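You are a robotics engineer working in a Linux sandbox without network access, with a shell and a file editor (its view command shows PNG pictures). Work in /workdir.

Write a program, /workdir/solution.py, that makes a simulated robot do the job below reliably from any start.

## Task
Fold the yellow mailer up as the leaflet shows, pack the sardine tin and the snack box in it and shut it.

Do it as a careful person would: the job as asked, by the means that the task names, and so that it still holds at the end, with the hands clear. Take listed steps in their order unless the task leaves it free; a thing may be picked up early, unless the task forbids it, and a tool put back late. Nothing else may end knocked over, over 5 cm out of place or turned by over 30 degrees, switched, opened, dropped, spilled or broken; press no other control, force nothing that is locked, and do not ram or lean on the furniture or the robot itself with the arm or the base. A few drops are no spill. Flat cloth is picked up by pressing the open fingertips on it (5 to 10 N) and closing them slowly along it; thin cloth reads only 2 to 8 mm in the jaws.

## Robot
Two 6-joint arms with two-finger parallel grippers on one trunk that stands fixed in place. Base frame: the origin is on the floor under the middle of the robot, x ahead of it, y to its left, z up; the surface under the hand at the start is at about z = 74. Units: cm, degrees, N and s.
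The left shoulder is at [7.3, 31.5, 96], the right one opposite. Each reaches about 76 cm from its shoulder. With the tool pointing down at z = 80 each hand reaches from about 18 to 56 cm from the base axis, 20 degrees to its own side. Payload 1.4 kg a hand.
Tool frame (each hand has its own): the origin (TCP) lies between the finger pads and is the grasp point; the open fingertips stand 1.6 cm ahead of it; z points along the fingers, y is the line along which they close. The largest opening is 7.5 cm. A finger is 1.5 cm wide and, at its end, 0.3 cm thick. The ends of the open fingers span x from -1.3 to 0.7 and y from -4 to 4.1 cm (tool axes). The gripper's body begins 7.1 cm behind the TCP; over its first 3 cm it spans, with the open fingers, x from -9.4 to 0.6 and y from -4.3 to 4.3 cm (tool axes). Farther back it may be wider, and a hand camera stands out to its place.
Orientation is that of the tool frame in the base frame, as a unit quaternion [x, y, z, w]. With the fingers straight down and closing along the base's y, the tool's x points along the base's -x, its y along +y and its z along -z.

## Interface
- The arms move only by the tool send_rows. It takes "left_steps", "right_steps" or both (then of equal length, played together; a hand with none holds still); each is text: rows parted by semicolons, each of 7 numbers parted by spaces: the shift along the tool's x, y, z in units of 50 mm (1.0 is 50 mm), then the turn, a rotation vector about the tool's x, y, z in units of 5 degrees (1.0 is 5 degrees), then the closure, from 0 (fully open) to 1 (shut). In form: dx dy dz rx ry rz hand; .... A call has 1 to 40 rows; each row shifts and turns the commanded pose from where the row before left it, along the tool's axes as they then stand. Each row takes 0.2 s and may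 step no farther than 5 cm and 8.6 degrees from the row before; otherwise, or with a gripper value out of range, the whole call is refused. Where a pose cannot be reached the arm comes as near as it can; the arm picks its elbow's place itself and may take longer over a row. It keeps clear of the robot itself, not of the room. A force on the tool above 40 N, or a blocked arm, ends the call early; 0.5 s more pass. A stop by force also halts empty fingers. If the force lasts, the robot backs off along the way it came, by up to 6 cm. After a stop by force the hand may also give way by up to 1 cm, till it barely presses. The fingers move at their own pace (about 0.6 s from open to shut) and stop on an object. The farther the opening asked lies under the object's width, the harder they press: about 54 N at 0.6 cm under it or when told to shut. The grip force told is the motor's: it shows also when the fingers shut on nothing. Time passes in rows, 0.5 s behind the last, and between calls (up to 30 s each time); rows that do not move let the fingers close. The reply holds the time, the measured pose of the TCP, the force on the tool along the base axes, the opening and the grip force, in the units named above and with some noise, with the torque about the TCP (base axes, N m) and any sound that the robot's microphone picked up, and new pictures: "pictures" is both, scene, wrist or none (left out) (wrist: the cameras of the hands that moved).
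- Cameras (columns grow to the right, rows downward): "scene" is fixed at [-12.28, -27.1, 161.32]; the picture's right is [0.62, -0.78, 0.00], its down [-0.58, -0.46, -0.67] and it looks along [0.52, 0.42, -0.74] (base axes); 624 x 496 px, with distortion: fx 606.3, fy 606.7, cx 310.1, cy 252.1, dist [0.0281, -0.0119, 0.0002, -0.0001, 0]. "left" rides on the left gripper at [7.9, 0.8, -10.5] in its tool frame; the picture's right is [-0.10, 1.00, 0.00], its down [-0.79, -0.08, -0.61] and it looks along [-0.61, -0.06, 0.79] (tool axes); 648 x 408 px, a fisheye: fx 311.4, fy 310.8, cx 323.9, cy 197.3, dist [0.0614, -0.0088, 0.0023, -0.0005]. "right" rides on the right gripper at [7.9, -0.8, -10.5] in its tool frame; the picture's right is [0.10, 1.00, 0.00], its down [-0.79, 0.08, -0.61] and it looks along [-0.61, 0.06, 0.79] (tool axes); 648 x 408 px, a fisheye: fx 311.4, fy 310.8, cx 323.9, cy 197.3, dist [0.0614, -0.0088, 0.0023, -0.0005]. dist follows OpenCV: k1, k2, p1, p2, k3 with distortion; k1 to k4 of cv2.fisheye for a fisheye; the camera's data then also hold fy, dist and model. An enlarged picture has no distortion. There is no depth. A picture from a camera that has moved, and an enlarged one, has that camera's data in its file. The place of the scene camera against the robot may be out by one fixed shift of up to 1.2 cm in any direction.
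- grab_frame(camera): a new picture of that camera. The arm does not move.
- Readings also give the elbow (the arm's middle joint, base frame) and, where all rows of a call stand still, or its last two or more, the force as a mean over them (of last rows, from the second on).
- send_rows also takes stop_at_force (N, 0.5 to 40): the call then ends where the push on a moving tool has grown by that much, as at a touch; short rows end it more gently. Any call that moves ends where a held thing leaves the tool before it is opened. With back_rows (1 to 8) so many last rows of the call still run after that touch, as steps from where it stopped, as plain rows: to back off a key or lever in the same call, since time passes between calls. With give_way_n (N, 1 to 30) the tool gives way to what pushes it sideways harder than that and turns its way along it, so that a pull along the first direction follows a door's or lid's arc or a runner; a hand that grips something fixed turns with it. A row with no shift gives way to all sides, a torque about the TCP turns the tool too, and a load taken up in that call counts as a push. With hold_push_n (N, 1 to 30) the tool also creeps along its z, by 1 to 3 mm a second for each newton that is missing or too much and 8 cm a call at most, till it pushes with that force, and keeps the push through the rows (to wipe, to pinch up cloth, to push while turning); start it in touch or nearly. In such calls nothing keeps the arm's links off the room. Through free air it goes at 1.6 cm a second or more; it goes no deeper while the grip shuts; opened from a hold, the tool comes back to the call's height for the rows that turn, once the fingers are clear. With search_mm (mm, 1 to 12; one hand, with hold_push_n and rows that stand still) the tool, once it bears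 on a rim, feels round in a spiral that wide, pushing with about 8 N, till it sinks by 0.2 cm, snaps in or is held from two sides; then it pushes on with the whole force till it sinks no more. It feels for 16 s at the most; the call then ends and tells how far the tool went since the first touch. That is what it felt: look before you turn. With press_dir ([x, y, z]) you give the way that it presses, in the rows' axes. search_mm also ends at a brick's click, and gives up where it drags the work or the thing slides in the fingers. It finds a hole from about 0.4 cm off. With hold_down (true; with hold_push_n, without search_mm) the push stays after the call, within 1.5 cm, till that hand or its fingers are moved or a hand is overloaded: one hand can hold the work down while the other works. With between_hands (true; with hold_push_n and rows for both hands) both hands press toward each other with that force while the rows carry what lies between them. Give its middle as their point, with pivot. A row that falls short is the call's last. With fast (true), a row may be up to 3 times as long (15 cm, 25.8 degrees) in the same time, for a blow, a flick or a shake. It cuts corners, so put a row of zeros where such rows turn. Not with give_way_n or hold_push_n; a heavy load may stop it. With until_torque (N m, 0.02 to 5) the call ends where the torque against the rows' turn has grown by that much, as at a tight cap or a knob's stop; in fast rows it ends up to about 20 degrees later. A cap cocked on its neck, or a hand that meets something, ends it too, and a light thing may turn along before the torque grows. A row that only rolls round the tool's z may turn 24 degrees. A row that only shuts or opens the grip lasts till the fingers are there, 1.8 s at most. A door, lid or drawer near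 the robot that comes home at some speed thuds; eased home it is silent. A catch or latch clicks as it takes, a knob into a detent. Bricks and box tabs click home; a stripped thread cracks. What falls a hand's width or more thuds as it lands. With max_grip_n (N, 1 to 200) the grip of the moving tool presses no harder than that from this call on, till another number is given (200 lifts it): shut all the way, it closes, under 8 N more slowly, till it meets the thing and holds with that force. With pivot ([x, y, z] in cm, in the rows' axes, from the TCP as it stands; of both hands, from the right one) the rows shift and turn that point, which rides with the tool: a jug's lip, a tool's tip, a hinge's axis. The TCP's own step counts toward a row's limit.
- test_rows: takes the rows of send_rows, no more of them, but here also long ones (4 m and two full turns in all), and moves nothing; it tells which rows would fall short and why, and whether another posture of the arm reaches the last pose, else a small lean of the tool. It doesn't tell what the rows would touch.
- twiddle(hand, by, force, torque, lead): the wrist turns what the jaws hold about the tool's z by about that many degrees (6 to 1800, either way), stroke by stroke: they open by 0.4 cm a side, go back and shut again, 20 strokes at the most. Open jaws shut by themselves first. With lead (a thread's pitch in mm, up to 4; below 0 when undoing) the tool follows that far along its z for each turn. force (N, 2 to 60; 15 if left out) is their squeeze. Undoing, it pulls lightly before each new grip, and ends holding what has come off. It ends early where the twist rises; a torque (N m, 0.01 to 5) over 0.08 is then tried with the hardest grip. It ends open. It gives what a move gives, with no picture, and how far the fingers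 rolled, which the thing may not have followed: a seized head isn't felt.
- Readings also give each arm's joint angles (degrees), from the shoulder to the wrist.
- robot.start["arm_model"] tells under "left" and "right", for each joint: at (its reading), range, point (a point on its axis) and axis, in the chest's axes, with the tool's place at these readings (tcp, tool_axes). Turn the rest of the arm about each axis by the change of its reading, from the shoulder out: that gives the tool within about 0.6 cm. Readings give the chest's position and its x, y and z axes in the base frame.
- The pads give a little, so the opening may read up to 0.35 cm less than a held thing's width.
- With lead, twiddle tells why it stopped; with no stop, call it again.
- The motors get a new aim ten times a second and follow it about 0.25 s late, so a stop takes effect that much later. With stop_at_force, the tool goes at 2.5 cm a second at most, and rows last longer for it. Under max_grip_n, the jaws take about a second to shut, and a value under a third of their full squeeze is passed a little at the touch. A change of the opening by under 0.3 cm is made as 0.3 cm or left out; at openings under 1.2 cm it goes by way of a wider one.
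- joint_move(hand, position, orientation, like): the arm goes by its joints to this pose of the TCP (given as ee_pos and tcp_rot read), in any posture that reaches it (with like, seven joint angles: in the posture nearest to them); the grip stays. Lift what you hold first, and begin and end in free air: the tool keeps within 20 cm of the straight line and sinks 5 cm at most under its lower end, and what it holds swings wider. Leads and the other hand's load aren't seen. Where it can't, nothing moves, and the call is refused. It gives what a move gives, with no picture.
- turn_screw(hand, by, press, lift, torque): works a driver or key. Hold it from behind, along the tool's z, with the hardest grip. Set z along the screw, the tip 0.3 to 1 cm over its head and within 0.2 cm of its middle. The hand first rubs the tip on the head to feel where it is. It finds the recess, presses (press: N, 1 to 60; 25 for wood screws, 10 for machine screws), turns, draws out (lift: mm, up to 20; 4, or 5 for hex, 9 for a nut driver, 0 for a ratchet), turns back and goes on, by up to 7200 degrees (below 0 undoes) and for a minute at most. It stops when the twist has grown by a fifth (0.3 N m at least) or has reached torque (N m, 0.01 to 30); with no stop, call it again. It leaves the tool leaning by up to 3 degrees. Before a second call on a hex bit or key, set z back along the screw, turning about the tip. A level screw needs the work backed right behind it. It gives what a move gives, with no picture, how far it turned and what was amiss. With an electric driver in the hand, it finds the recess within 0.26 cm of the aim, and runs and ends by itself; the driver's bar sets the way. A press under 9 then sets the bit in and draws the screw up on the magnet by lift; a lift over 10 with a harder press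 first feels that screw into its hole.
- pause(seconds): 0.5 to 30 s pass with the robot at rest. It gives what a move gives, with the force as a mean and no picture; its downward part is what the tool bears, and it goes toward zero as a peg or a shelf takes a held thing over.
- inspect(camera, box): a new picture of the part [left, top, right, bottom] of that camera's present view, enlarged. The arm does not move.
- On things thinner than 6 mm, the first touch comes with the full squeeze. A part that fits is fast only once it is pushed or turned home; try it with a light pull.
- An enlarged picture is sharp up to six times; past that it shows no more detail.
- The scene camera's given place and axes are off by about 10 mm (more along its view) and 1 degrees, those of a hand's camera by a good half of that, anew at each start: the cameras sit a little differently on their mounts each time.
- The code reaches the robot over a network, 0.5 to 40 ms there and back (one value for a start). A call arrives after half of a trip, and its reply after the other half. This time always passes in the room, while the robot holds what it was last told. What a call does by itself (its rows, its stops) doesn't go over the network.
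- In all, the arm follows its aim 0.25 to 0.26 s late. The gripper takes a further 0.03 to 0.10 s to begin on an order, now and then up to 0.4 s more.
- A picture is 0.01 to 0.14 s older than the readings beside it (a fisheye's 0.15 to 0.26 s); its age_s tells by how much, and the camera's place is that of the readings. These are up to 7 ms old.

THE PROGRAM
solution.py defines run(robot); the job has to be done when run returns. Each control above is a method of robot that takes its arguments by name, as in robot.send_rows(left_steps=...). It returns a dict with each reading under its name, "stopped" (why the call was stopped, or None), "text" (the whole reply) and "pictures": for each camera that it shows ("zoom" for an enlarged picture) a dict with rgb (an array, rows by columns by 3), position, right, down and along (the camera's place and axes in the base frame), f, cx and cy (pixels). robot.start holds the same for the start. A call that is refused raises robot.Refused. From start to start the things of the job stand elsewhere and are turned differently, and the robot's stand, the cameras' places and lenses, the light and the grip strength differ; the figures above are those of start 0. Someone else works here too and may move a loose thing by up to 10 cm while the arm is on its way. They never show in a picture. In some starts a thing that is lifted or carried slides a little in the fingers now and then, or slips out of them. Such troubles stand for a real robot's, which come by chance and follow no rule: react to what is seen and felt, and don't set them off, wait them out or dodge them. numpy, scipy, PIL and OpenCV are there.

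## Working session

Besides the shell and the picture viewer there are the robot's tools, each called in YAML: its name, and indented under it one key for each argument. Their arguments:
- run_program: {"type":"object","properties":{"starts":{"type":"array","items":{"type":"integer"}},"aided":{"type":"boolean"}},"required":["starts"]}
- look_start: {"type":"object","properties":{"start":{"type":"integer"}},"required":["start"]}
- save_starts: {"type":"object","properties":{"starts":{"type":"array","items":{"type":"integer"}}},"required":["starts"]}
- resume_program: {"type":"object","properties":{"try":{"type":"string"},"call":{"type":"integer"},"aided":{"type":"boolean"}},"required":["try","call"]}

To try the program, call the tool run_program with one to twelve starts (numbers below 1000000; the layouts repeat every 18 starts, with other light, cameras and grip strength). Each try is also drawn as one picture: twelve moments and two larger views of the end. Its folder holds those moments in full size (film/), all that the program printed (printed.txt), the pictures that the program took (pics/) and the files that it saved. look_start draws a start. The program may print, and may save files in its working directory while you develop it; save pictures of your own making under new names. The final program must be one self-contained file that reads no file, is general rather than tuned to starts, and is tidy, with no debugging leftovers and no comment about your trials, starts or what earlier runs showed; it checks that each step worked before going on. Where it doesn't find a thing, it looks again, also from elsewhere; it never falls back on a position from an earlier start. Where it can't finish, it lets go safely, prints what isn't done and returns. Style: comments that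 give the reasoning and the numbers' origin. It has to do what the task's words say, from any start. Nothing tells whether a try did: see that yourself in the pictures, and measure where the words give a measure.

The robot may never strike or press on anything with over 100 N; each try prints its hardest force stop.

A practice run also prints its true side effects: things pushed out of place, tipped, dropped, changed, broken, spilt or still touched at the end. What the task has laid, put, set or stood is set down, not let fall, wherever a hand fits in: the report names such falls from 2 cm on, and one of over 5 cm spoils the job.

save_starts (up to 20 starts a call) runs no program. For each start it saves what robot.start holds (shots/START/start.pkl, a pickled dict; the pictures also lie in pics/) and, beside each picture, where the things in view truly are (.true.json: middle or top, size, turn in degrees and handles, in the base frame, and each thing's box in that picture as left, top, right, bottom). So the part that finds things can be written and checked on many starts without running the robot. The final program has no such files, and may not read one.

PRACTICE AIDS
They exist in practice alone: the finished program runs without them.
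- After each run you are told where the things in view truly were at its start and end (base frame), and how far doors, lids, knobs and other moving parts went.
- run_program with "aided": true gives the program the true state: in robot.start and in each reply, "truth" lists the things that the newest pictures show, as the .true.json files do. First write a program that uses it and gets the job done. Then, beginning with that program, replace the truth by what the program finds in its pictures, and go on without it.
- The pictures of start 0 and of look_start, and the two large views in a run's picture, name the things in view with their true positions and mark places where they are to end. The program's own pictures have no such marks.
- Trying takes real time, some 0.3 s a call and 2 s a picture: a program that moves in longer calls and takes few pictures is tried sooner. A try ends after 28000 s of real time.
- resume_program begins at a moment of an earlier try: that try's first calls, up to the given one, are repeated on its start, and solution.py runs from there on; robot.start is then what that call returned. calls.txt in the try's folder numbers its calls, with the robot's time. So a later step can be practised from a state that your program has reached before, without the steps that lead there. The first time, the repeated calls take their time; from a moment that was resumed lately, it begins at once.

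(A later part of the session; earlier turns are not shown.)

View /workdir/runs/002_start0/pics/001_zoom.png

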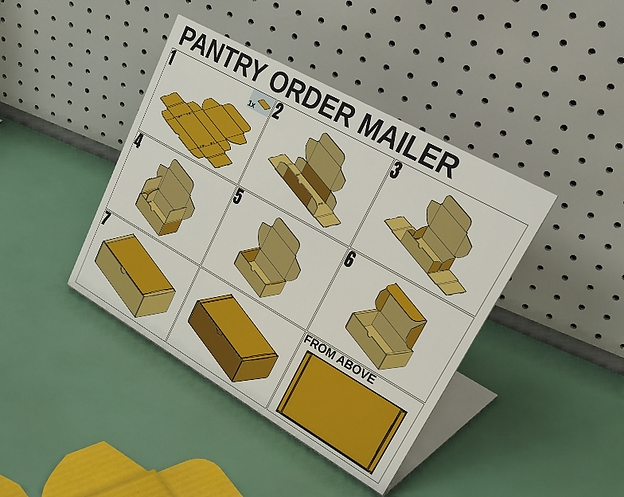

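View /workdir/runs/002_start0/pics/002_zoom.png

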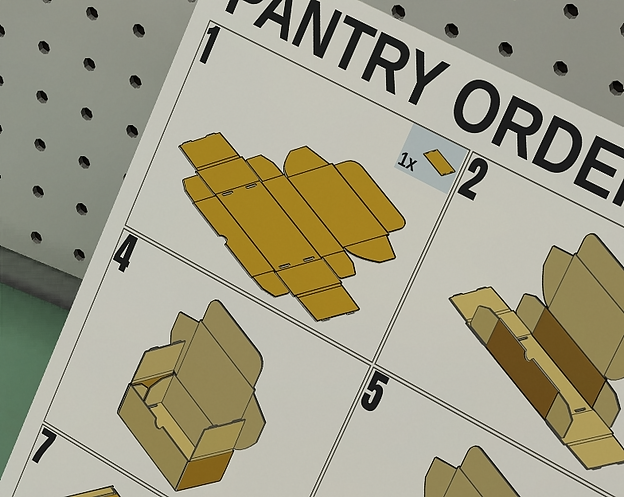

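View /workdir/runs/002_start0/pics/003_zoom.png

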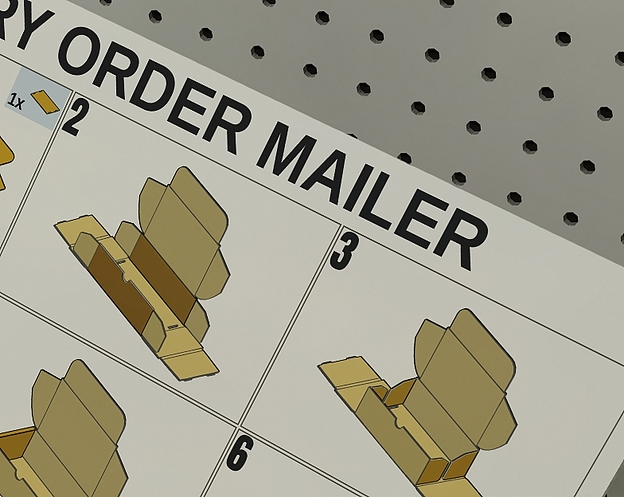

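View /workdir/runs/002_start0/pics/004_zoom.png

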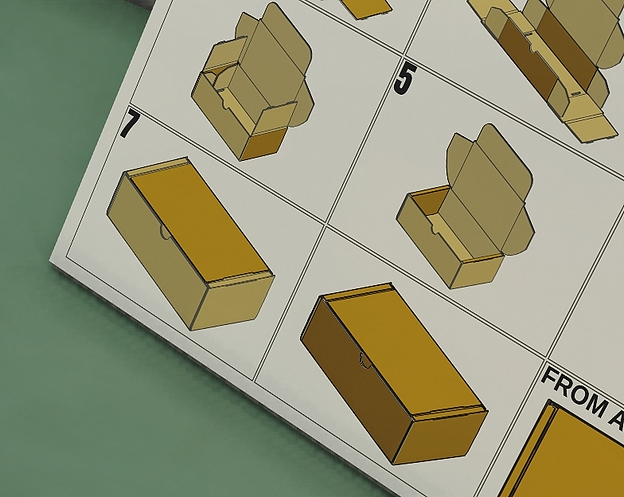

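View /workdir/runs/002_start0/pics/005_zoom.png

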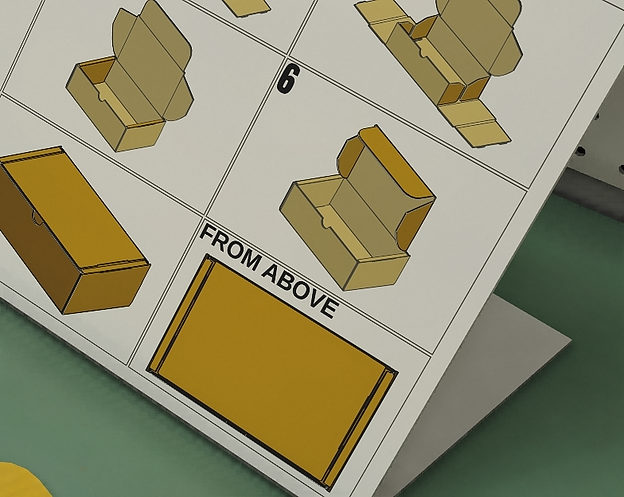

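View /workdir/runs/002_start0/pics/006_zoom.png

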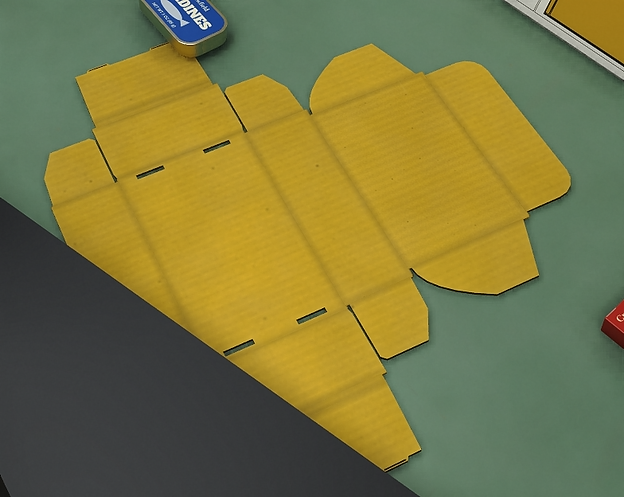

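View /workdir/runs/002_start0/film.png

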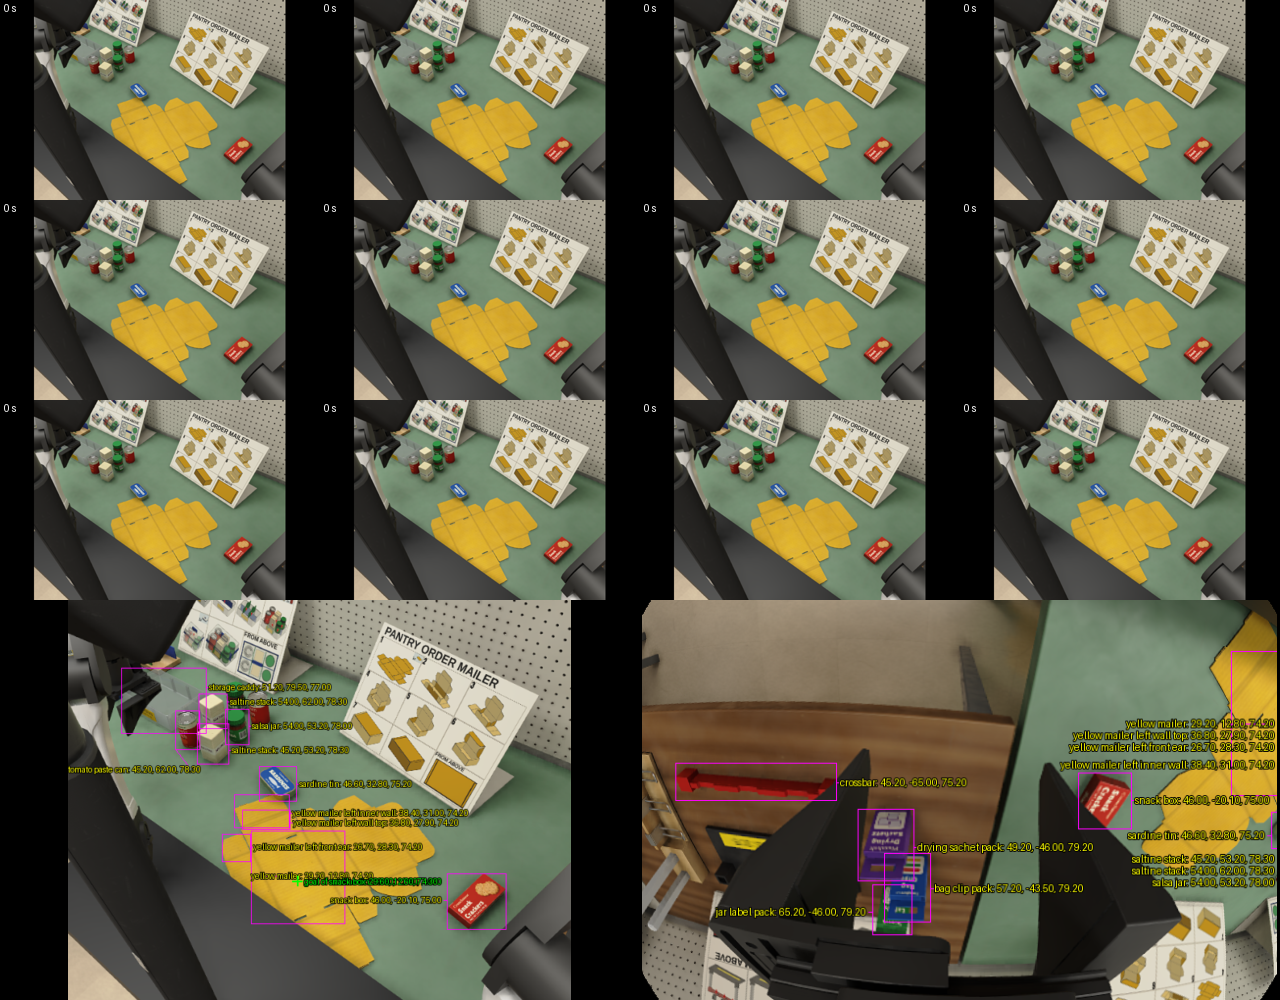

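```bash
cd /workdir; cat > /tmp/a.py <<'E'
import pickle,json,numpy as np,cv2
ims=[]
for s in range(18):
    d=pickle.load(open(f'shots/{s}/start.pkl','rb'))
    ims.append(d['pictures']['scene']['rgb'][:,:,::-1].copy())
    cv2.putText(ims[-1],str(s),(10,40),0,1.3,(0,0,255),3)
    th={}
    for c in('scene','left','right'):
        for t in json.load(open(f'shots/{s}/pics/000_{c}.true.json'))['things']: th[t['name']]=t
    print(s,d['left_ee_pos'],d['right_ee_pos'],d['chest position'],d['pictures']['scene']['position'])
    for n in th:
        if 'mailer' in n or 'sardine' in n or 'snack' in n:
            t=th[n]; print('    ',n,{k:v for k,v in t.items() if k not in('name','box','moves','shut_open')})
for k in range(3):
    m=np.vstack([np.hstack(ims[k*6+j*3:k*6+j*3+3]) for j in range(2)])
    cv2.imwrite(f'/tmp/m{k}.png',m)
E
python3 /tmp/a.py
```

```text
0 [25.68, 59.08, 95.34] [29.85, -40.48, 94.69] [0.01, -0.0, 96.0] [-12.28 -27.1  161.32]
     yellow mailer {'centre': [29.2, 12.8, 74.2], 'size': [20.6, 12.3, 0.3], 'yaw': -117.0, 'tilt': 0, 'foot_top_z': [74.0, 74.3]}
     sardine tin {'centre': [46.6, 32.8, 75.2], 'size': [10.4, 5.6, 2.0], 'yaw': -108.0, 'tilt': 3, 'foot_top_z': [74.0, 76.4]}
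     yellow mailer inside {'top': [29.6, 12.6, 74.3], 'size': [16.2, 9.6], 'yaw': -117.0}
     snack box {'centre': [46.0, -20.1, 75.0], 'size': [11.5, 5.2, 2.0], 'yaw': -10.0, 'tilt': 0, 'foot_top_z': [74.0, 76.0]}
     yellow mailer left inner wall {'centre': [38.4, 31.0, 74.2], 'handles': [[39.4, 33.1, 74.1]], 'axis': [0.89, -0.45, 0.0], 'pivot': [37.0, 28.2, 74.2], 'now': -0.0}
     yellow mailer left front ear {'centre': [26.7, 28.3, 74.2], 'handles': [[28.1, 30.1, 74.2]], 'axis': [0.89, -0.45, 0.0], 'pivot': [25.3, 25.9, 74.2], 'now': -0.0}
     yellow mailer left wall top {'centre': [36.8, 27.9, 74.2], 'axis': [0.89, -0.45, 0.0], 'pivot': [36.7, 27.6, 74.2], 'now': -0.0}
1 [28.24, 43.28, 100.56] [23.88, -49.34, 101.75] [-0.01, 0.02, 96.01] [ 49.59  75.65 139.65]
     yellow mailer {'centre': [32.8, -5.6, 74.1], 'size': [20.6, 12.3, 0.3], 'yaw': -96.0, 'tilt': 0, 'foot_top_z': [74.0, 74.3]}
     sardine tin {'centre': [54.8, 18.3, 75.0], 'size': [10.4, 5.6, 2.0], 'yaw': -156.0, 'tilt': 0, 'foot_top_z': [74.0, 76.0]}
     yellow mailer inside {'top': [33.2, -5.7, 74.3], 'size': [16.2, 9.6], 'yaw': -96.0}
     snack box {'centre': [62.7, -32.1, 75.0], 'size': [11.5, 5.2, 2.0], 'yaw': -28.0, 'tilt': 0, 'foot_top_z': [74.0, 76.0]}
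     yellow mailer right inner wall {'centre': [30.5, -25.9, 74.1], 'handles': [[30.3, -28.2, 74.1]], 'axis': [-0.99, 0.11, 0.0], 'pivot': [30.9, -22.8, 74.1], 'now': 0.0}
     yellow mailer right wall top {'centre': [30.9, -22.5, 74.1], 'axis': [-0.99, 0.11, 0.0], 'pivot': [31.0, -22.1, 74.1], 'now': 0.0}
     yellow mailer left inner wall {'centre': [35.1, 14.7, 74.1], 'handles': [[35.3, 17.0, 74.1]], 'axis': [0.99, -0.11, 0.0], 'pivot': [34.7, 11.6, 74.1], 'now': 0.0}
     yellow mailer left wall top {'centre': [34.7, 11.3, 74.1], 'axis': [0.99, -0.11, 0.0], 'pivot': [34.7, 10.9, 74.1], 'now': 0.0}
     yellow mailer right outer wall {'centre': [31.3, -19.0, 74.1], 'axis': [-0.99, 0.11, 0.0], 'pivot': [31.7, -15.9, 74.1], 'now': 0.0}
2 [27.89, 43.6, 97.23] [23.97, -48.58, 98.11] [0.0, -0.01, 96.01] [ 19.46   2.52 180.27]
     yellow mailer {'centre': [28.4, -6.4, 74.1], 'size': [20.6, 12.3, 0.3], 'yaw': -75.0, 'tilt': 0, 'foot_top_z': [74.0, 74.3]}
     sardine tin {'centre': [53.8, 22.5, 75.0], 'size': [10.4, 5.6, 2.0], 'yaw': 56.0, 'tilt': 0, 'foot_top_z': [74.0, 76.0]}
     yellow mailer inside {'top': [28.8, -6.3, 74.3], 'size': [16.2, 9.6], 'yaw': -75.0}
     snack box {'centre': [46.4, -26.1, 75.0], 'size': [11.5, 5.2, 2.0], 'yaw': 81.0, 'tilt': 0, 'foot_top_z': [74.0, 76.0]}
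     yellow mailer right inner wall {'centre': [33.5, -26.2, 74.1], 'handles': [[34.1, -28.4, 74.1]], 'axis': [-0.97, -0.25, 0.0], 'pivot': [32.8, -23.2, 74.1], 'now': 0.0}
     yellow mailer right wall top {'centre': [32.7, -22.9, 74.1], 'axis': [-0.97, -0.25, 0.0], 'pivot': [32.6, -22.5, 74.1], 'now': 0.0}
     yellow mailer right front ear {'centre': [22.7, -21.1, 74.1], 'handles': [[23.7, -23.1, 74.1]], 'axis': [-0.97, -0.25, 0.0], 'pivot': [21.8, -18.5, 74.1], 'now': -0.0}
     yellow mailer right outer wall {'centre': [31.8, -19.5, 74.1], 'axis': [-0.97, -0.25, 0.0], 'pivot': [31.0, -16.4, 74.1], 'now': 0.0}
     yellow mailer left inner wall {'centre': [23.3, 13.3, 74.1], 'handles': [[22.7, 15.6, 74.1]], 'axis': [0.97, 0.25, 0.0], 'pivot': [24.0, 10.3, 74.1], 'now': 0.0}
3 [34.71, 50.02, 95.17] [24.58, -48.08, 99.62] [-0.0, -0.01, 96.0] [  2.65  50.35 162.33]
     yellow mailer {'centre': [28.6, -4.1, 74.1], 'size': [20.6, 12.3, 0.3], 'yaw': -79.0, 'tilt': 0, 'foot_top_z': [74.0, 74.3]}
     sardine tin {'centre': [58.8, 21.6, 75.0], 'size': [10.4, 5.6, 2.0], 'yaw': 63.0, 'tilt': 0, 'foot_top_z': [74.0, 76.0]}
     yellow mailer inside {'top': [28.9, -4.1, 74.3], 'size': [16.2, 9.6], 'yaw': -79.0}
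     snack box {'centre': [46.9, -27.2, 75.0], 'size': [11.5, 5.2, 2.0], 'yaw': 46.0, 'tilt': 0, 'foot_top_z': [74.0, 76.0]}
     yellow mailer right inner wall {'centre': [32.5, -24.2, 74.1], 'handles': [[33.0, -26.4, 74.1]], 'axis': [-0.98, -0.2, 0.0], 'pivot': [31.9, -21.1, 74.1], 'now': 0.0}
     yellow mailer right wall top {'centre': [31.9, -20.8, 74.1], 'axis': [-0.98, -0.2, 0.0], 'pivot': [31.8, -20.4, 74.1], 'now': 0.0}
     yellow mailer right front ear {'centre': [22.1, -18.4, 74.1], 'handles': [[22.9, -20.5, 74.1]], 'axis': [-0.98, -0.2, 0.0], 'pivot': [21.3, -15.8, 74.1], 'now': -0.0}
4 [27.98, 44.28, 95.0] [30.15, -55.48, 95.24] [-0.01, -0.02, 95.99] [ 15.07 -59.34 164.93]
     yellow mailer {'centre': [34.2, -0.4, 74.2], 'size': [20.6, 12.3, 0.3], 'yaw': -88.0, 'tilt': 0, 'foot_top_z': [74.0, 74.3]}
     sardine tin {'centre': [45.8, 15.1, 75.3], 'size': [10.4, 5.6, 2.0], 'yaw': -86.0, 'tilt': 3, 'foot_top_z': [74.0, 76.6]}
     yellow mailer inside {'top': [34.6, -0.3, 74.3], 'size': [16.2, 9.6], 'yaw': -88.0}
     snack box {'centre': [53.3, -36.1, 75.0], 'size': [11.5, 5.2, 2.0], 'yaw': -92.0, 'tilt': 0, 'foot_top_z': [74.0, 76.0]}
     yellow mailer left inner wall {'centre': [33.3, 20.0, 74.2], 'handles': [[33.2, 22.4, 74.2]], 'axis': [1.0, 0.04, 0.0], 'pivot': [33.5, 16.9, 74.2], 'now': -0.0}
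     yellow mailer left wall top {'centre': [33.5, 16.6, 74.2], 'axis': [1.0, 0.04, 0.0], 'pivot': [33.5, 16.3, 74.2], 'now': -0.0}
     yellow mailer left outer wall {'centre': [33.6, 13.1, 74.2], 'axis': [1.0, 0.04, 0.0], 'pivot': [33.8, 10.0, 74.2], 'now': -0.0}
     yellow mailer left front ear {'centre': [24.5, 12.0, 74.2], 'handles': [[24.8, 14.2, 74.2]], 'axis': [1.0, 0.04, 0.0], 'pivot': [24.4, 9.2, 74.2], 'now': -0.0}
5 [30.09, 39.05, 94.95] [29.69, -26.02, 98.69] [-0.02, -0.0, 96.01] [ -4.26  34.95 168.19]
     yellow mailer {'centre': [33.3, -17.0, 74.1], 'size': [20.6, 12.3, 0.3], 'yaw': -127.0, 'tilt': 0, 'foot_top_z': [74.0, 74.3]}
     sardine tin {'centre': [49.4, 14.5, 75.0], 'size': [10.4, 5.6, 2.0], 'yaw': 140.0, 'tilt': 0, 'foot_top_z': [74.0, 76.0]}
     yellow mailer inside {'top': [33.7, -17.2, 74.3], 'size': [16.2, 9.6], 'yaw': -127.0}
     snack box {'centre': [70.7, -37.0, 75.0], 'size': [11.5, 5.2, 2.0], 'yaw': 70.0, 'tilt': 0, 'foot_top_z': [74.0, 76.0]}
     yellow mailer right outer wall {'centre': [25.3, -27.8, 74.1], 'axis': [-0.8, 0.6, 0.0], 'pivot': [27.2, -25.3, 74.1], 'now': 0.0}
     yellow mailer right back ear {'centre': [33.1, -32.7, 74.1], 'handles': [[31.5, -34.2, 74.1]], 'axis': [-0.8, 0.6, 0.0], 'pivot': [34.9, -30.6, 74.1], 'now': 0.0}
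     yellow mailer right wall top {'centre': [23.2, -30.6, 74.1], 'axis': [-0.8, 0.6, 0.0], 'pivot': [23.4, -30.3, 74.1], 'now': 0.0}
     yellow mailer right inner wall {'centre': [21.2, -33.4, 74.1], 'handles': [[19.8, -35.2, 74.1]], 'axis': [-0.8, 0.6, 0.0], 'pivot': [23.0, -30.9, 74.1], 'now': 0.0}
     yellow mailer back wall {'centre': [40.8, -22.5, 74.1], 'axis': [-0.6, -0.8, 0.0], 'pivot': [38.3, -20.6, 74.1], 'now': -0.0}
     yellow mailer right front ear {'centre': [18.4, -21.7, 74.1], 'handles': [[17.4, -23.7, 74.1]], 'axis': [-0.8, 0.6, 0.0], 'pivot': [19.9, -19.4, 74.1], 'now': -0.0}
     yellow mailer front wall {'centre': [25.9, -11.4, 74.1], 'axis': [0.6, 0.8, 0.0], 'pivot': [28.4, -13.3, 74.1], 'now': 0.0}
     yellow mailer right lid wing {'centre': [41.3, -37.3, 74.1], 'handles': [[41.0, -39.9, 74.1]], 'axis': [-0.8, 0.6, 0.0], 'pivot': [42.5, -35.3, 74.1], 'now': 0.0}
     yellow mailer lid {'centre': [48.1, -28.0, 74.1], 'axis': [-0.6, -0.8, 0.0], 'pivot': [43.3, -24.4, 74.1], 'now': -0.0}
6 [30.61, 13.28, 101.17] [33.71, -51.04, 95.11] [-0.0, -0.0, 95.99] [  8.6   84.14 171.08]
     yellow mailer {'centre': [41.9, 3.2, 74.1], 'size': [20.6, 12.3, 0.3], 'yaw': -54.0, 'tilt': 0, 'foot_top_z': [74.0, 74.3]}
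     sardine tin {'centre': [39.8, 31.7, 75.0], 'size': [10.4, 5.6, 2.0], 'yaw': 64.0, 'tilt': 0, 'foot_top_z': [74.0, 76.0]}
     yellow mailer inside {'top': [42.2, 3.4, 74.3], 'size': [16.2, 9.6], 'yaw': -54.0}
     snack box {'centre': [52.8, -30.7, 75.0], 'size': [11.5, 5.2, 2.0], 'yaw': 51.0, 'tilt': 0, 'foot_top_z': [74.0, 76.0]}
     yellow mailer left outer wall {'centre': [33.9, 14.1, 74.1], 'axis': [0.81, 0.59, 0.0], 'pivot': [35.8, 11.5, 74.1], 'now': 0.0}
     yellow mailer left wall top {'centre': [31.9, 16.9, 74.1], 'axis': [0.81, 0.59, 0.0], 'pivot': [32.1, 16.6, 74.1], 'now': 0.0}
     yellow mailer left front ear {'centre': [27.0, 8.1, 74.1], 'handles': [[26.0, 10.1, 74.1]], 'axis': [0.81, 0.59, 0.0], 'pivot': [28.4, 5.7, 74.1], 'now': -0.0}
     yellow mailer left inner wall {'centre': [29.9, 19.7, 74.1], 'handles': [[28.5, 21.6, 74.1]], 'axis': [0.81, 0.59, 0.0], 'pivot': [31.7, 17.2, 74.1], 'now': 0.0}
     yellow mailer left back ear {'centre': [41.8, 18.9, 74.1], 'handles': [[40.2, 20.4, 74.1]], 'axis': [0.81, 0.59, 0.0], 'pivot': [43.6, 16.8, 74.1], 'now': 0.0}
     yellow mailer front wall {'centre': [34.4, -2.3, 74.1], 'axis': [-0.59, 0.81, 0.0], 'pivot': [36.9, -0.4, 74.1], 'now': 0.0}
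     yellow mailer back wall {'centre': [49.4, 8.7, 74.1], 'axis': [0.59, -0.81, 0.0], 'pivot': [46.9, 6.8, 74.1], 'now': -0.0}
     yellow mailer left lid wing {'centre': [50.1, 23.4, 74.1], 'handles': [[49.8, 26.0, 74.1]], 'axis': [0.81, 0.59, 0.0], 'pivot': [51.3, 21.4, 74.1], 'now': 0.0}
     yellow mailer lid {'centre': [56.8, 14.0, 74.1], 'axis': [0.59, -0.81, 0.0], 'pivot': [52.0, 10.5, 74.1], 'now': -0.0}
7 [28.09, 44.18, 97.07] [24.31, -48.49, 98.46] [-0.01, 0.01, 96.0] [ 17.92 -59.02 159.77]
     yellow mailer {'centre': [40.8, -11.0, 74.1], 'size': [20.6, 12.3, 0.3], 'yaw': -122.0, 'tilt': 0, 'foot_top_z': [74.0, 74.3]}
     sardine tin {'centre': [57.1, 37.5, 75.0], 'size': [10.4, 5.6, 2.0], 'yaw': -31.0, 'tilt': 0, 'foot_top_z': [74.0, 76.0]}
     yellow mailer inside {'top': [41.2, -11.2, 74.3], 'size': [16.2, 9.6], 'yaw': -122.0}
     snack box {'centre': [43.3, -29.8, 75.3], 'size': [11.5, 5.2, 2.0], 'yaw': 29.0, 'tilt': 0, 'foot_top_z': [74.3, 76.3]}
     yellow mailer right inner wall {'centre': [30.0, -28.3, 74.1], 'handles': [[28.8, -30.3, 74.1]], 'axis': [-0.85, 0.53, 0.0], 'pivot': [31.7, -25.7, 74.1], 'now': 0.0}
     yellow mailer right wall top {'centre': [31.8, -25.4, 74.1], 'axis': [-0.85, 0.53, 0.0], 'pivot': [32.0, -25.1, 74.1], 'now': 0.0}
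     yellow mailer right outer wall {'centre': [33.7, -22.4, 74.1], 'axis': [-0.85, 0.53, 0.0], 'pivot': [35.4, -19.7, 74.1], 'now': -0.0}
     yellow mailer right back ear {'centre': [41.9, -26.7, 74.1], 'handles': [[40.4, -28.3, 74.1]], 'axis': [-0.85, 0.53, 0.0], 'pivot': [43.5, -24.4, 74.1], 'now': -0.0}
     yellow mailer right front ear {'centre': [26.3, -16.9, 74.2], 'handles': [[25.5, -19.0, 74.2]], 'axis': [-0.85, 0.53, 0.0], 'pivot': [27.6, -14.5, 74.1], 'now': -0.0}
8 [28.68, 56.63, 95.29] [28.58, -42.81, 100.93] [-0.0, 0.01, 96.0] [  8.57 -51.   158.41]
     yellow mailer {'centre': [35.2, 8.8, 74.1], 'size': [20.6, 12.3, 0.3], 'yaw': -112.0, 'tilt': 0, 'foot_top_z': [74.0, 74.3]}
     sardine tin {'centre': [52.4, 30.3, 75.0], 'size': [10.4, 5.6, 2.0], 'yaw': -83.0, 'tilt': 0, 'foot_top_z': [74.0, 76.0]}
     yellow mailer inside {'top': [35.6, 8.6, 74.3], 'size': [16.2, 9.6], 'yaw': -112.0}
     snack box {'centre': [56.5, -20.6, 75.0], 'size': [11.5, 5.2, 2.0], 'yaw': -22.0, 'tilt': 0, 'foot_top_z': [74.0, 76.0]}
     yellow mailer left inner wall {'centre': [42.9, 27.7, 74.1], 'handles': [[43.7, 29.9, 74.1]], 'axis': [0.93, -0.37, 0.0], 'pivot': [41.7, 24.8, 74.1], 'now': 0.0}
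     yellow mailer left front ear {'centre': [31.5, 24.0, 74.1], 'handles': [[32.7, 25.9, 74.1]], 'axis': [0.93, -0.37, 0.0], 'pivot': [30.3, 21.6, 74.1], 'now': -0.0}
9 [32.83, 21.86, 98.88] [32.45, -7.79, 95.03] [0.01, -0.01, 96.0] [ 10.53  67.08 134.67]
     yellow mailer {'centre': [36.1, 10.3, 74.1], 'size': [20.6, 12.3, 0.3], 'yaw': -102.0, 'tilt': 0, 'foot_top_z': [74.0, 74.3]}
     sardine tin {'centre': [41.4, 32.3, 75.3], 'size': [10.4, 5.6, 2.0], 'yaw': -33.0, 'tilt': 0, 'foot_top_z': [74.3, 76.3]}
     yellow mailer inside {'top': [36.5, 10.2, 74.3], 'size': [16.2, 9.6], 'yaw': -102.0}
     snack box {'centre': [48.3, -22.7, 75.0], 'size': [11.5, 5.2, 2.0], 'yaw': -152.0, 'tilt': 0, 'foot_top_z': [74.0, 76.0]}
     yellow mailer right inner wall {'centre': [31.9, -9.7, 74.1], 'handles': [[31.4, -11.9, 74.1]], 'axis': [-0.98, 0.21, 0.0], 'pivot': [32.5, -6.6, 74.1], 'now': 0.0}
     yellow mailer right wall top {'centre': [32.6, -6.3, 74.1], 'axis': [-0.98, 0.21, 0.0], 'pivot': [32.7, -6.0, 74.1], 'now': 0.0}
     yellow mailer right outer wall {'centre': [33.3, -2.9, 74.1], 'axis': [-0.98, 0.21, 0.0], 'pivot': [34.0, 0.2, 74.1], 'now': 0.0}
     yellow mailer right back ear {'centre': [42.5, -4.0, 74.1], 'handles': [[41.6, -6.1, 74.1]], 'axis': [-0.98, 0.21, 0.0], 'pivot': [43.2, -1.4, 74.1], 'now': 0.0}
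     yellow mailer right front ear {'centre': [24.5, -0.3, 74.1], 'handles': [[24.4, -2.5, 74.1]], 'axis': [-0.98, 0.21, 0.0], 'pivot': [24.9, 2.5, 74.1], 'now': -0.0}
     yellow mailer left front ear {'centre': [29.8, 24.7, 74.2], 'handles': [[30.6, 26.7, 74.1]], 'axis': [0.98, -0.21, 0.0], 'pivot': [29.0, 22.0, 74.2], 'now': -0.0}
     yellow mailer left outer wall {'centre': [38.9, 23.5, 74.2], 'axis': [0.98, -0.21, 0.0], 'pivot': [38.2, 20.4, 74.1], 'now': 0.0}
     yellow mailer left wall top {'centre': [39.6, 26.9, 74.1], 'axis': [0.98, -0.21, 0.0], 'pivot': [39.5, 26.6, 74.2], 'now': -0.0}
     yellow mailer left inner wall {'centre': [40.3, 30.3, 74.1], 'handles': [[40.8, 32.6, 74.1]], 'axis': [0.98, -0.21, 0.0], 'pivot': [39.7, 27.2, 74.1], 'now': 0.0}
     yellow mailer front wall {'centre': [27.0, 12.2, 74.1], 'axis': [0.21, 0.98, 0.0], 'pivot': [30.1, 11.6, 74.1], 'now': 0.0}
     yellow mailer right lid wing {'centre': [51.9, -4.8, 74.1], 'handles': [[52.7, -7.3, 74.1]], 'axis': [-0.98, 0.21, 0.0], 'pivot': [52.1, -2.5, 74.1], 'now': 0.0}
     yellow mailer left back ear {'centre': [47.7, 20.9, 74.1], 'handles': [[47.8, 23.1, 74.1]], 'axis': [0.98, -0.21, 0.0], 'pivot': [47.3, 18.2, 74.1], 'now': 0.0}
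10 [30.63, 54.43, 95.32] [27.65, -44.8, 97.4] [0.0, 0.01, 96.01] [  7.72 -43.97 165.94]
     yellow mailer {'centre': [29.8, 1.9, 74.2], 'size': [20.6, 12.3, 0.3], 'yaw': -60.0, 'tilt': 0, 'foot_top_z': [74.0, 74.3]}
     sardine tin {'centre': [46.8, 24.5, 75.2], 'size': [10.4, 5.6, 2.0], 'yaw': 48.0, 'tilt': 3, 'foot_top_z': [74.0, 76.5]}
     yellow mailer inside {'top': [30.2, 2.1, 74.3], 'size': [16.2, 9.6], 'yaw': -60.0}
     snack box {'centre': [55.6, -14.3, 75.0], 'size': [11.5, 5.2, 2.0], 'yaw': -112.0, 'tilt': 0, 'foot_top_z': [74.0, 76.0]}
     yellow mailer right front ear {'centre': [28.1, -13.7, 74.2], 'handles': [[29.6, -15.4, 74.2]], 'axis': [-0.87, -0.49, 0.0], 'pivot': [26.6, -11.4, 74.2], 'now': -0.0}
     yellow mailer right inner wall {'centre': [39.9, -15.8, 74.2], 'handles': [[41.0, -17.8, 74.2]], 'axis': [-0.87, -0.49, 0.0], 'pivot': [38.4, -13.1, 74.2], 'now': -0.0}
11 [25.52, 58.88, 95.65] [27.07, -2.84, 95.67] [-0.01, 0.01, 96.0] [-27.7  182.08 221.12]
     yellow mailer {'centre': [45.5, 16.3, 74.2], 'size': [20.6, 12.3, 0.3], 'yaw': -136.0, 'tilt': 0, 'foot_top_z': [74.0, 74.3]}
     sardine tin {'centre': [49.7, 37.9, 75.0], 'size': [10.4, 5.6, 2.0], 'yaw': -22.0, 'tilt': 0, 'foot_top_z': [74.0, 76.0]}
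     yellow mailer inside {'top': [45.8, 16.0, 74.3], 'size': [16.2, 9.6], 'yaw': -136.0}
     snack box {'centre': [25.4, -26.3, 75.0], 'size': [11.5, 5.2, 2.0], 'yaw': 37.0, 'tilt': 0, 'foot_top_z': [74.0, 76.0]}
     yellow mailer right inner wall {'centre': [30.9, 2.0, 74.2], 'handles': [[29.2, 0.4, 74.2]], 'axis': [-0.7, 0.72, 0.0], 'pivot': [33.1, 4.2, 74.2], 'now': -0.0}
     yellow mailer right wall top {'centre': [33.4, 4.4, 74.2], 'axis': [-0.7, 0.72, 0.0], 'pivot': [33.6, 4.7, 74.2], 'now': -0.0}
     yellow mailer right outer wall {'centre': [35.9, 6.8, 74.2], 'axis': [-0.7, 0.72, 0.0], 'pivot': [38.1, 9.1, 74.2], 'now': 0.0}
     yellow mailer right back ear {'centre': [42.8, 0.8, 74.2], 'handles': [[41.0, -0.4, 74.2]], 'axis': [-0.7, 0.72, 0.0], 'pivot': [44.9, 2.6, 74.2], 'now': -0.0}
     yellow mailer right front ear {'centre': [30.0, 13.9, 74.2], 'handles': [[28.7, 12.1, 74.2]], 'axis': [-0.7, 0.72, 0.0], 'pivot': [31.8, 16.0, 74.2], 'now': -0.0}
     yellow mailer right lid wing {'centre': [50.2, -5.1, 74.2], 'handles': [[49.5, -7.6, 74.2]], 'axis': [-0.7, 0.72, 0.0], 'pivot': [51.7, -3.2, 74.2], 'now': -0.0}
     yellow mailer back wall {'centre': [52.0, 9.6, 74.2], 'axis': [-0.72, -0.7, 0.0], 'pivot': [49.8, 11.9, 74.2], 'now': 0.0}
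     yellow mailer front wall {'centre': [39.0, 22.9, 74.2], 'axis': [0.72, 0.7, 0.0], 'pivot': [41.2, 20.7, 74.2], 'now': -0.0}
12 [29.88, 14.94, 99.53] [25.57, -46.62, 100.81] [0.01, 0.0, 96.01] [  7.17  71.75 172.94]
     yellow mailer {'centre': [33.7, -1.3, 74.1], 'size': [20.6, 12.3, 0.3], 'yaw': -67.0, 'tilt': 0, 'foot_top_z': [74.0, 74.3]}
     sardine tin {'centre': [43.9, 23.3, 75.2], 'size': [10.4, 5.6, 2.0], 'yaw': 142.0, 'tilt': 2, 'foot_top_z': [74.0, 76.4]}
     yellow mailer inside {'top': [34.1, -1.2, 74.3], 'size': [16.2, 9.6], 'yaw': -67.0}
     snack box {'centre': [55.3, -25.0, 75.0], 'size': [11.5, 5.2, 2.0], 'yaw': 114.0, 'tilt': 0, 'foot_top_z': [74.0, 76.0]}
     yellow mailer left wall top {'centre': [27.0, 14.3, 74.1], 'axis': [0.92, 0.4, 0.0], 'pivot': [27.1, 14.0, 74.1], 'now': -0.0}
     yellow mailer left inner wall {'centre': [25.6, 17.4, 74.1], 'handles': [[24.7, 19.6, 74.1]], 'axis': [0.92, 0.4, 0.0], 'pivot': [26.9, 14.6, 74.1], 'now': -0.0}
     yellow mailer left outer wall {'centre': [28.4, 11.1, 74.1], 'axis': [0.92, 0.4, 0.0], 'pivot': [29.6, 8.2, 74.1], 'now': -0.0}
     yellow mailer left back ear {'centre': [37.1, 14.0, 74.1], 'handles': [[35.9, 15.9, 74.2]], 'axis': [0.92, 0.4, 0.0], 'pivot': [38.4, 11.6, 74.1], 'now': 0.0}
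     yellow mailer left front ear {'centre': [20.2, 6.7, 74.1], 'handles': [[19.7, 8.9, 74.1]], 'axis': [0.92, 0.4, 0.0], 'pivot': [21.1, 4.1, 74.1], 'now': -0.0}
     yellow mailer left lid wing {'centre': [46.2, 16.6, 74.1], 'handles': [[46.5, 19.2, 74.1]], 'axis': [0.92, 0.4, 0.0], 'pivot': [46.9, 14.4, 74.1], 'now': -0.0}
     yellow mailer back wall {'centre': [42.3, 2.4, 74.1], 'axis': [0.4, -0.92, 0.0], 'pivot': [39.4, 1.1, 74.1], 'now': -0.0}
     yellow mailer front wall {'centre': [25.2, -5.0, 74.1], 'axis': [-0.4, 0.92, 0.0], 'pivot': [28.1, -3.8, 74.1], 'now': 0.0}
     yellow mailer lid {'centre': [50.7, 6.0, 74.1], 'axis': [0.4, -0.92, 0.0], 'pivot': [45.1, 3.6, 74.1], 'now': -0.0}
     yellow mailer tuck flap {'centre': [58.7, 9.5, 74.1], 'handles': [[60.5, 10.2, 74.1]], 'axis': [0.4, -0.92, 0.0], 'pivot': [56.1, 8.3, 74.1], 'now': -0.0}
13 [35.06, 17.77, 95.15] [31.58, -10.7, 95.17] [-0.01, -0.0, 95.99] [ 22.68 105.51 151.42]
     yellow mailer {'centre': [43.0, 4.7, 74.1], 'size': [20.6, 12.3, 0.3], 'yaw': -115.0, 'tilt': 0, 'foot_top_z': [74.0, 74.3]}
     sardine tin {'centre': [59.8, 37.2, 75.0], 'size': [10.4, 5.6, 2.0], 'yaw': -148.0, 'tilt': 0, 'foot_top_z': [74.0, 76.0]}
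     yellow mailer inside {'top': [43.4, 4.5, 74.3], 'size': [16.2, 9.6], 'yaw': -115.0}
     snack box {'centre': [44.6, -26.7, 75.0], 'size': [11.5, 5.2, 2.0], 'yaw': 133.0, 'tilt': 0, 'foot_top_z': [74.0, 76.0]}
     yellow mailer right inner wall {'centre': [34.5, -13.9, 74.1], 'handles': [[33.5, -16.0, 74.1]], 'axis': [-0.91, 0.42, 0.0], 'pivot': [35.8, -11.1, 74.1], 'now': 0.0}
     yellow mailer right wall top {'centre': [35.9, -10.8, 74.1], 'axis': [-0.91, 0.42, 0.0], 'pivot': [36.1, -10.4, 74.1], 'now': 0.0}
     yellow mailer left front ear {'centre': [40.0, 20.1, 74.1], 'handles': [[41.3, 21.9, 74.1]], 'axis': [0.91, -0.42, 0.0], 'pivot': [38.7, 17.7, 74.1], 'now': -0.0}
     yellow mailer right outer wall {'centre': [37.4, -7.6, 74.1], 'axis': [-0.91, 0.42, 0.0], 'pivot': [38.7, -4.7, 74.1], 'now': 0.0}
     yellow mailer right front ear {'centre': [29.4, -3.1, 74.1], 'handles': [[28.8, -5.2, 74.1]], 'axis': [-0.91, 0.42, 0.0], 'pivot': [30.3, -0.5, 74.1], 'now': -0.0}
     yellow mailer front wall {'centre': [34.6, 8.5, 74.1], 'axis': [0.42, 0.91, 0.0], 'pivot': [37.5, 7.2, 74.1], 'now': 0.0}
     yellow mailer left outer wall {'centre': [48.7, 16.9, 74.1], 'axis': [0.91, -0.42, 0.0], 'pivot': [47.4, 14.0, 74.1], 'now': 0.0}
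     yellow mailer right back ear {'centre': [46.0, -10.8, 74.1], 'handles': [[44.8, -12.6, 74.1]], 'axis': [-0.91, 0.42, 0.0], 'pivot': [47.4, -8.3, 74.1], 'now': 0.0}
     yellow mailer left wall top {'centre': [50.1, 20.1, 74.1], 'axis': [0.91, -0.42, 0.0], 'pivot': [50.0, 19.8, 74.1], 'now': 0.0}
     yellow mailer left inner wall {'centre': [51.6, 23.2, 74.1], 'handles': [[52.6, 25.3, 74.1]], 'axis': [0.91, -0.42, 0.0], 'pivot': [50.3, 20.4, 74.1], 'now': 0.0}
     yellow mailer left back ear {'centre': [56.7, 12.4, 74.1], 'handles': [[57.3, 14.6, 74.1]], 'axis': [0.91, -0.42, 0.0], 'pivot': [55.7, 9.8, 74.1], 'now': 0.0}
     yellow mailer back wall {'centre': [51.5, 0.8, 74.1], 'axis': [-0.42, -0.91, 0.0], 'pivot': [48.6, 2.1, 74.1], 'now': -0.0}
14 [27.31, -0.92, 95.23] [32.97, -32.5, 95.17] [0.0, 0.01, 96.0] [   5.82 -115.26  151.48]
     yellow mailer {'centre': [42.3, -24.5, 74.1], 'size': [20.6, 12.3, 0.3], 'yaw': -81.0, 'tilt': 0, 'foot_top_z': [74.0, 74.3]}
     sardine tin {'centre': [32.7, 20.1, 75.0], 'size': [10.4, 5.6, 2.0], 'yaw': -96.0, 'tilt': 0, 'foot_top_z': [74.0, 76.0]}
     yellow mailer inside {'top': [42.7, -24.5, 74.3], 'size': [16.2, 9.6], 'yaw': -81.0}
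     snack box {'centre': [64.4, -41.6, 75.0], 'size': [11.5, 5.2, 2.0], 'yaw': -166.0, 'tilt': 0, 'foot_top_z': [74.0, 76.0]}
     yellow mailer front wall {'centre': [33.2, -26.0, 74.1], 'axis': [-0.15, 0.99, 0.0], 'pivot': [36.2, -25.5, 74.1], 'now': 0.0}
     yellow mailer right front ear {'centre': [35.2, -38.5, 74.1], 'handles': [[36.0, -40.6, 74.1]], 'axis': [-0.99, -0.15, 0.0], 'pivot': [34.6, -35.8, 74.1], 'now': -0.0}
     yellow mailer left inner wall {'centre': [39.1, -4.4, 74.1], 'handles': [[38.8, -2.1, 74.1]], 'axis': [0.99, 0.15, 0.0], 'pivot': [39.6, -7.4, 74.1], 'now': 0.0}
     yellow mailer right outer wall {'centre': [44.4, -37.9, 74.1], 'axis': [-0.99, -0.15, 0.0], 'pivot': [43.9, -34.7, 74.1], 'now': 0.0}
     yellow mailer left front ear {'centre': [31.3, -13.4, 74.1], 'handles': [[31.3, -11.1, 74.1]], 'axis': [0.99, 0.15, 0.0], 'pivot': [31.5, -16.1, 74.1], 'now': -0.0}
     yellow mailer left wall top {'centre': [39.7, -7.7, 74.1], 'axis': [0.99, 0.15, 0.0], 'pivot': [39.7, -8.1, 74.1], 'now': 0.0}
     yellow mailer right wall top {'centre': [44.9, -41.3, 74.1], 'axis': [-0.99, -0.15, 0.0], 'pivot': [44.9, -41.0, 74.1], 'now': 0.0}
     yellow mailer left outer wall {'centre': [40.2, -11.2, 74.1], 'axis': [0.99, 0.15, 0.0], 'pivot': [40.7, -14.3, 74.1], 'now': 0.0}
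     yellow mailer right inner wall {'centre': [45.5, -44.7, 74.1], 'handles': [[45.8, -47.0, 74.1]], 'axis': [-0.99, -0.15, 0.0], 'pivot': [45.0, -41.6, 74.1], 'now': 0.0}
     yellow mailer right back ear {'centre': [53.3, -35.7, 74.1], 'handles': [[53.3, -37.9, 74.1]], 'axis': [-0.99, -0.15, 0.0], 'pivot': [53.1, -32.9, 74.1], 'now': 0.0}
     yellow mailer back wall {'centre': [51.5, -23.1, 74.1], 'axis': [0.15, -0.99, 0.0], 'pivot': [48.4, -23.6, 74.1], 'now': -0.0}
     yellow mailer left back ear {'centre': [49.4, -10.5, 74.1], 'handles': [[48.7, -8.4, 74.1]], 'axis': [0.99, 0.15, 0.0], 'pivot': [50.0, -13.2, 74.1], 'now': 0.0}
15 [32.47, 53.12, 95.13] [26.36, -45.8, 101.02] [0.0, -0.01, 95.99] [ 33.61 -54.01 167.72]
     yellow mailer {'centre': [41.2, 0.2, 74.1], 'size': [20.6, 12.3, 0.3], 'yaw': -81.0, 'tilt': 0, 'foot_top_z': [74.0, 74.3]}
     sardine tin {'centre': [54.1, 31.5, 75.0], 'size': [10.4, 5.6, 2.0], 'yaw': -29.0, 'tilt': 0, 'foot_top_z': [74.0, 76.0]}
     yellow mailer inside {'top': [41.6, 0.2, 74.3], 'size': [16.2, 9.6], 'yaw': -81.0}
     snack box {'centre': [59.5, -28.3, 75.0], 'size': [11.5, 5.2, 2.0], 'yaw': 142.0, 'tilt': 0, 'foot_top_z': [74.0, 76.0]}
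     yellow mailer left inner wall {'centre': [38.1, 20.4, 74.1], 'handles': [[37.7, 22.7, 74.1]], 'axis': [0.99, 0.15, 0.0], 'pivot': [38.6, 17.3, 74.1], 'now': 0.0}
     yellow mailer right inner wall {'centre': [44.4, -20.0, 74.1], 'handles': [[44.7, -22.3, 74.1]], 'axis': [-0.99, -0.15, 0.0], 'pivot': [43.9, -16.9, 74.1], 'now': 0.0}
     yellow mailer left wall top {'centre': [38.6, 17.0, 74.1], 'axis': [0.99, 0.15, 0.0], 'pivot': [38.7, 16.6, 74.1], 'now': 0.0}
     yellow mailer right front ear {'centre': [34.1, -13.8, 74.1], 'handles': [[34.9, -15.9, 74.1]], 'axis': [-0.99, -0.15, 0.0], 'pivot': [33.5, -11.1, 74.1], 'now': -0.0}
16 [29.0, 56.49, 95.22] [35.69, -47.99, 95.01] [-0.0, 0.0, 96.0] [  0.53 -36.89 168.77]
     yellow mailer {'centre': [31.9, 8.2, 74.1], 'size': [20.6, 12.3, 0.3], 'yaw': -116.0, 'tilt': 0, 'foot_top_z': [74.0, 74.3]}
     sardine tin {'centre': [52.9, 29.9, 75.0], 'size': [10.4, 5.6, 2.0], 'yaw': -66.0, 'tilt': 0, 'foot_top_z': [74.0, 76.0]}
     yellow mailer inside {'top': [32.3, 8.1, 74.3], 'size': [16.2, 9.6], 'yaw': -116.0}
     snack box {'centre': [56.2, -22.5, 75.0], 'size': [11.5, 5.2, 2.0], 'yaw': 56.0, 'tilt': 0, 'foot_top_z': [74.0, 76.0]}
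     yellow mailer left inner wall {'centre': [40.9, 26.6, 74.1], 'handles': [[41.9, 28.7, 74.1]], 'axis': [0.9, -0.44, 0.0], 'pivot': [39.5, 23.8, 74.1], 'now': 0.0}
17 [36.08, 15.69, 95.12] [31.35, -54.25, 95.12] [-0.01, 0.0, 96.0] [ 22.8   69.85 140.01]
     yellow mailer {'centre': [42.3, -5.6, 74.1], 'size': [20.6, 12.3, 0.3], 'yaw': -123.0, 'tilt': 0, 'foot_top_z': [74.0, 74.3]}
     sardine tin {'centre': [36.1, 34.5, 75.0], 'size': [10.4, 5.6, 2.0], 'yaw': 97.0, 'tilt': 0, 'foot_top_z': [74.0, 76.0]}
     yellow mailer inside {'top': [42.6, -5.8, 74.3], 'size': [16.2, 9.6], 'yaw': -123.0}
     snack box {'centre': [49.1, -30.4, 75.2], 'size': [11.5, 5.2, 2.0], 'yaw': -89.0, 'tilt': 2, 'foot_top_z': [74.0, 76.4]}
     yellow mailer left front ear {'centre': [41.4, 10.1, 74.1], 'handles': [[42.9, 11.7, 74.1]], 'axis': [0.84, -0.54, 0.0], 'pivot': [39.8, 7.9, 74.1], 'now': -0.0}
     yellow mailer front wall {'centre': [34.5, -0.6, 74.1], 'axis': [0.54, 0.84, 0.0], 'pivot': [37.1, -2.3, 74.1], 'now': 0.0}
     yellow mailer left outer wall {'centre': [49.6, 5.8, 74.1], 'axis': [0.84, -0.54, 0.0], 'pivot': [47.8, 3.1, 74.1], 'now': 0.0}
     yellow mailer left wall top {'centre': [51.4, 8.7, 74.1], 'axis': [0.84, -0.54, 0.0], 'pivot': [51.2, 8.4, 74.1], 'now': 0.0}
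     yellow mailer left inner wall {'centre': [53.3, 11.6, 74.1], 'handles': [[54.5, 13.5, 74.1]], 'axis': [0.84, -0.54, 0.0], 'pivot': [51.6, 9.0, 74.1], 'now': 0.0}
     yellow mailer left back ear {'centre': [56.9, 0.2, 74.1], 'handles': [[57.7, 2.2, 74.1]], 'axis': [0.84, -0.54, 0.0], 'pivot': [55.6, -2.3, 74.1], 'now': 0.0}
     yellow mailer right front ear {'centre': [27.7, -11.4, 74.1], 'handles': [[26.8, -13.5, 74.1]], 'axis': [-0.84, 0.54, 0.0], 'pivot': [29.0, -9.0, 74.1], 'now': -0.0}
     yellow mailer back wall {'centre': [50.1, -10.6, 74.1], 'axis': [-0.54, -0.84, 0.0], 'pivot': [47.5, -8.9, 74.1], 'now': 0.0}
     yellow mailer right inner wall {'centre': [31.3, -22.8, 74.1], 'handles': [[30.0, -24.8, 74.1]], 'axis': [-0.84, 0.54, 0.0], 'pivot': [32.9, -20.2, 74.1], 'now': 0.0}
```

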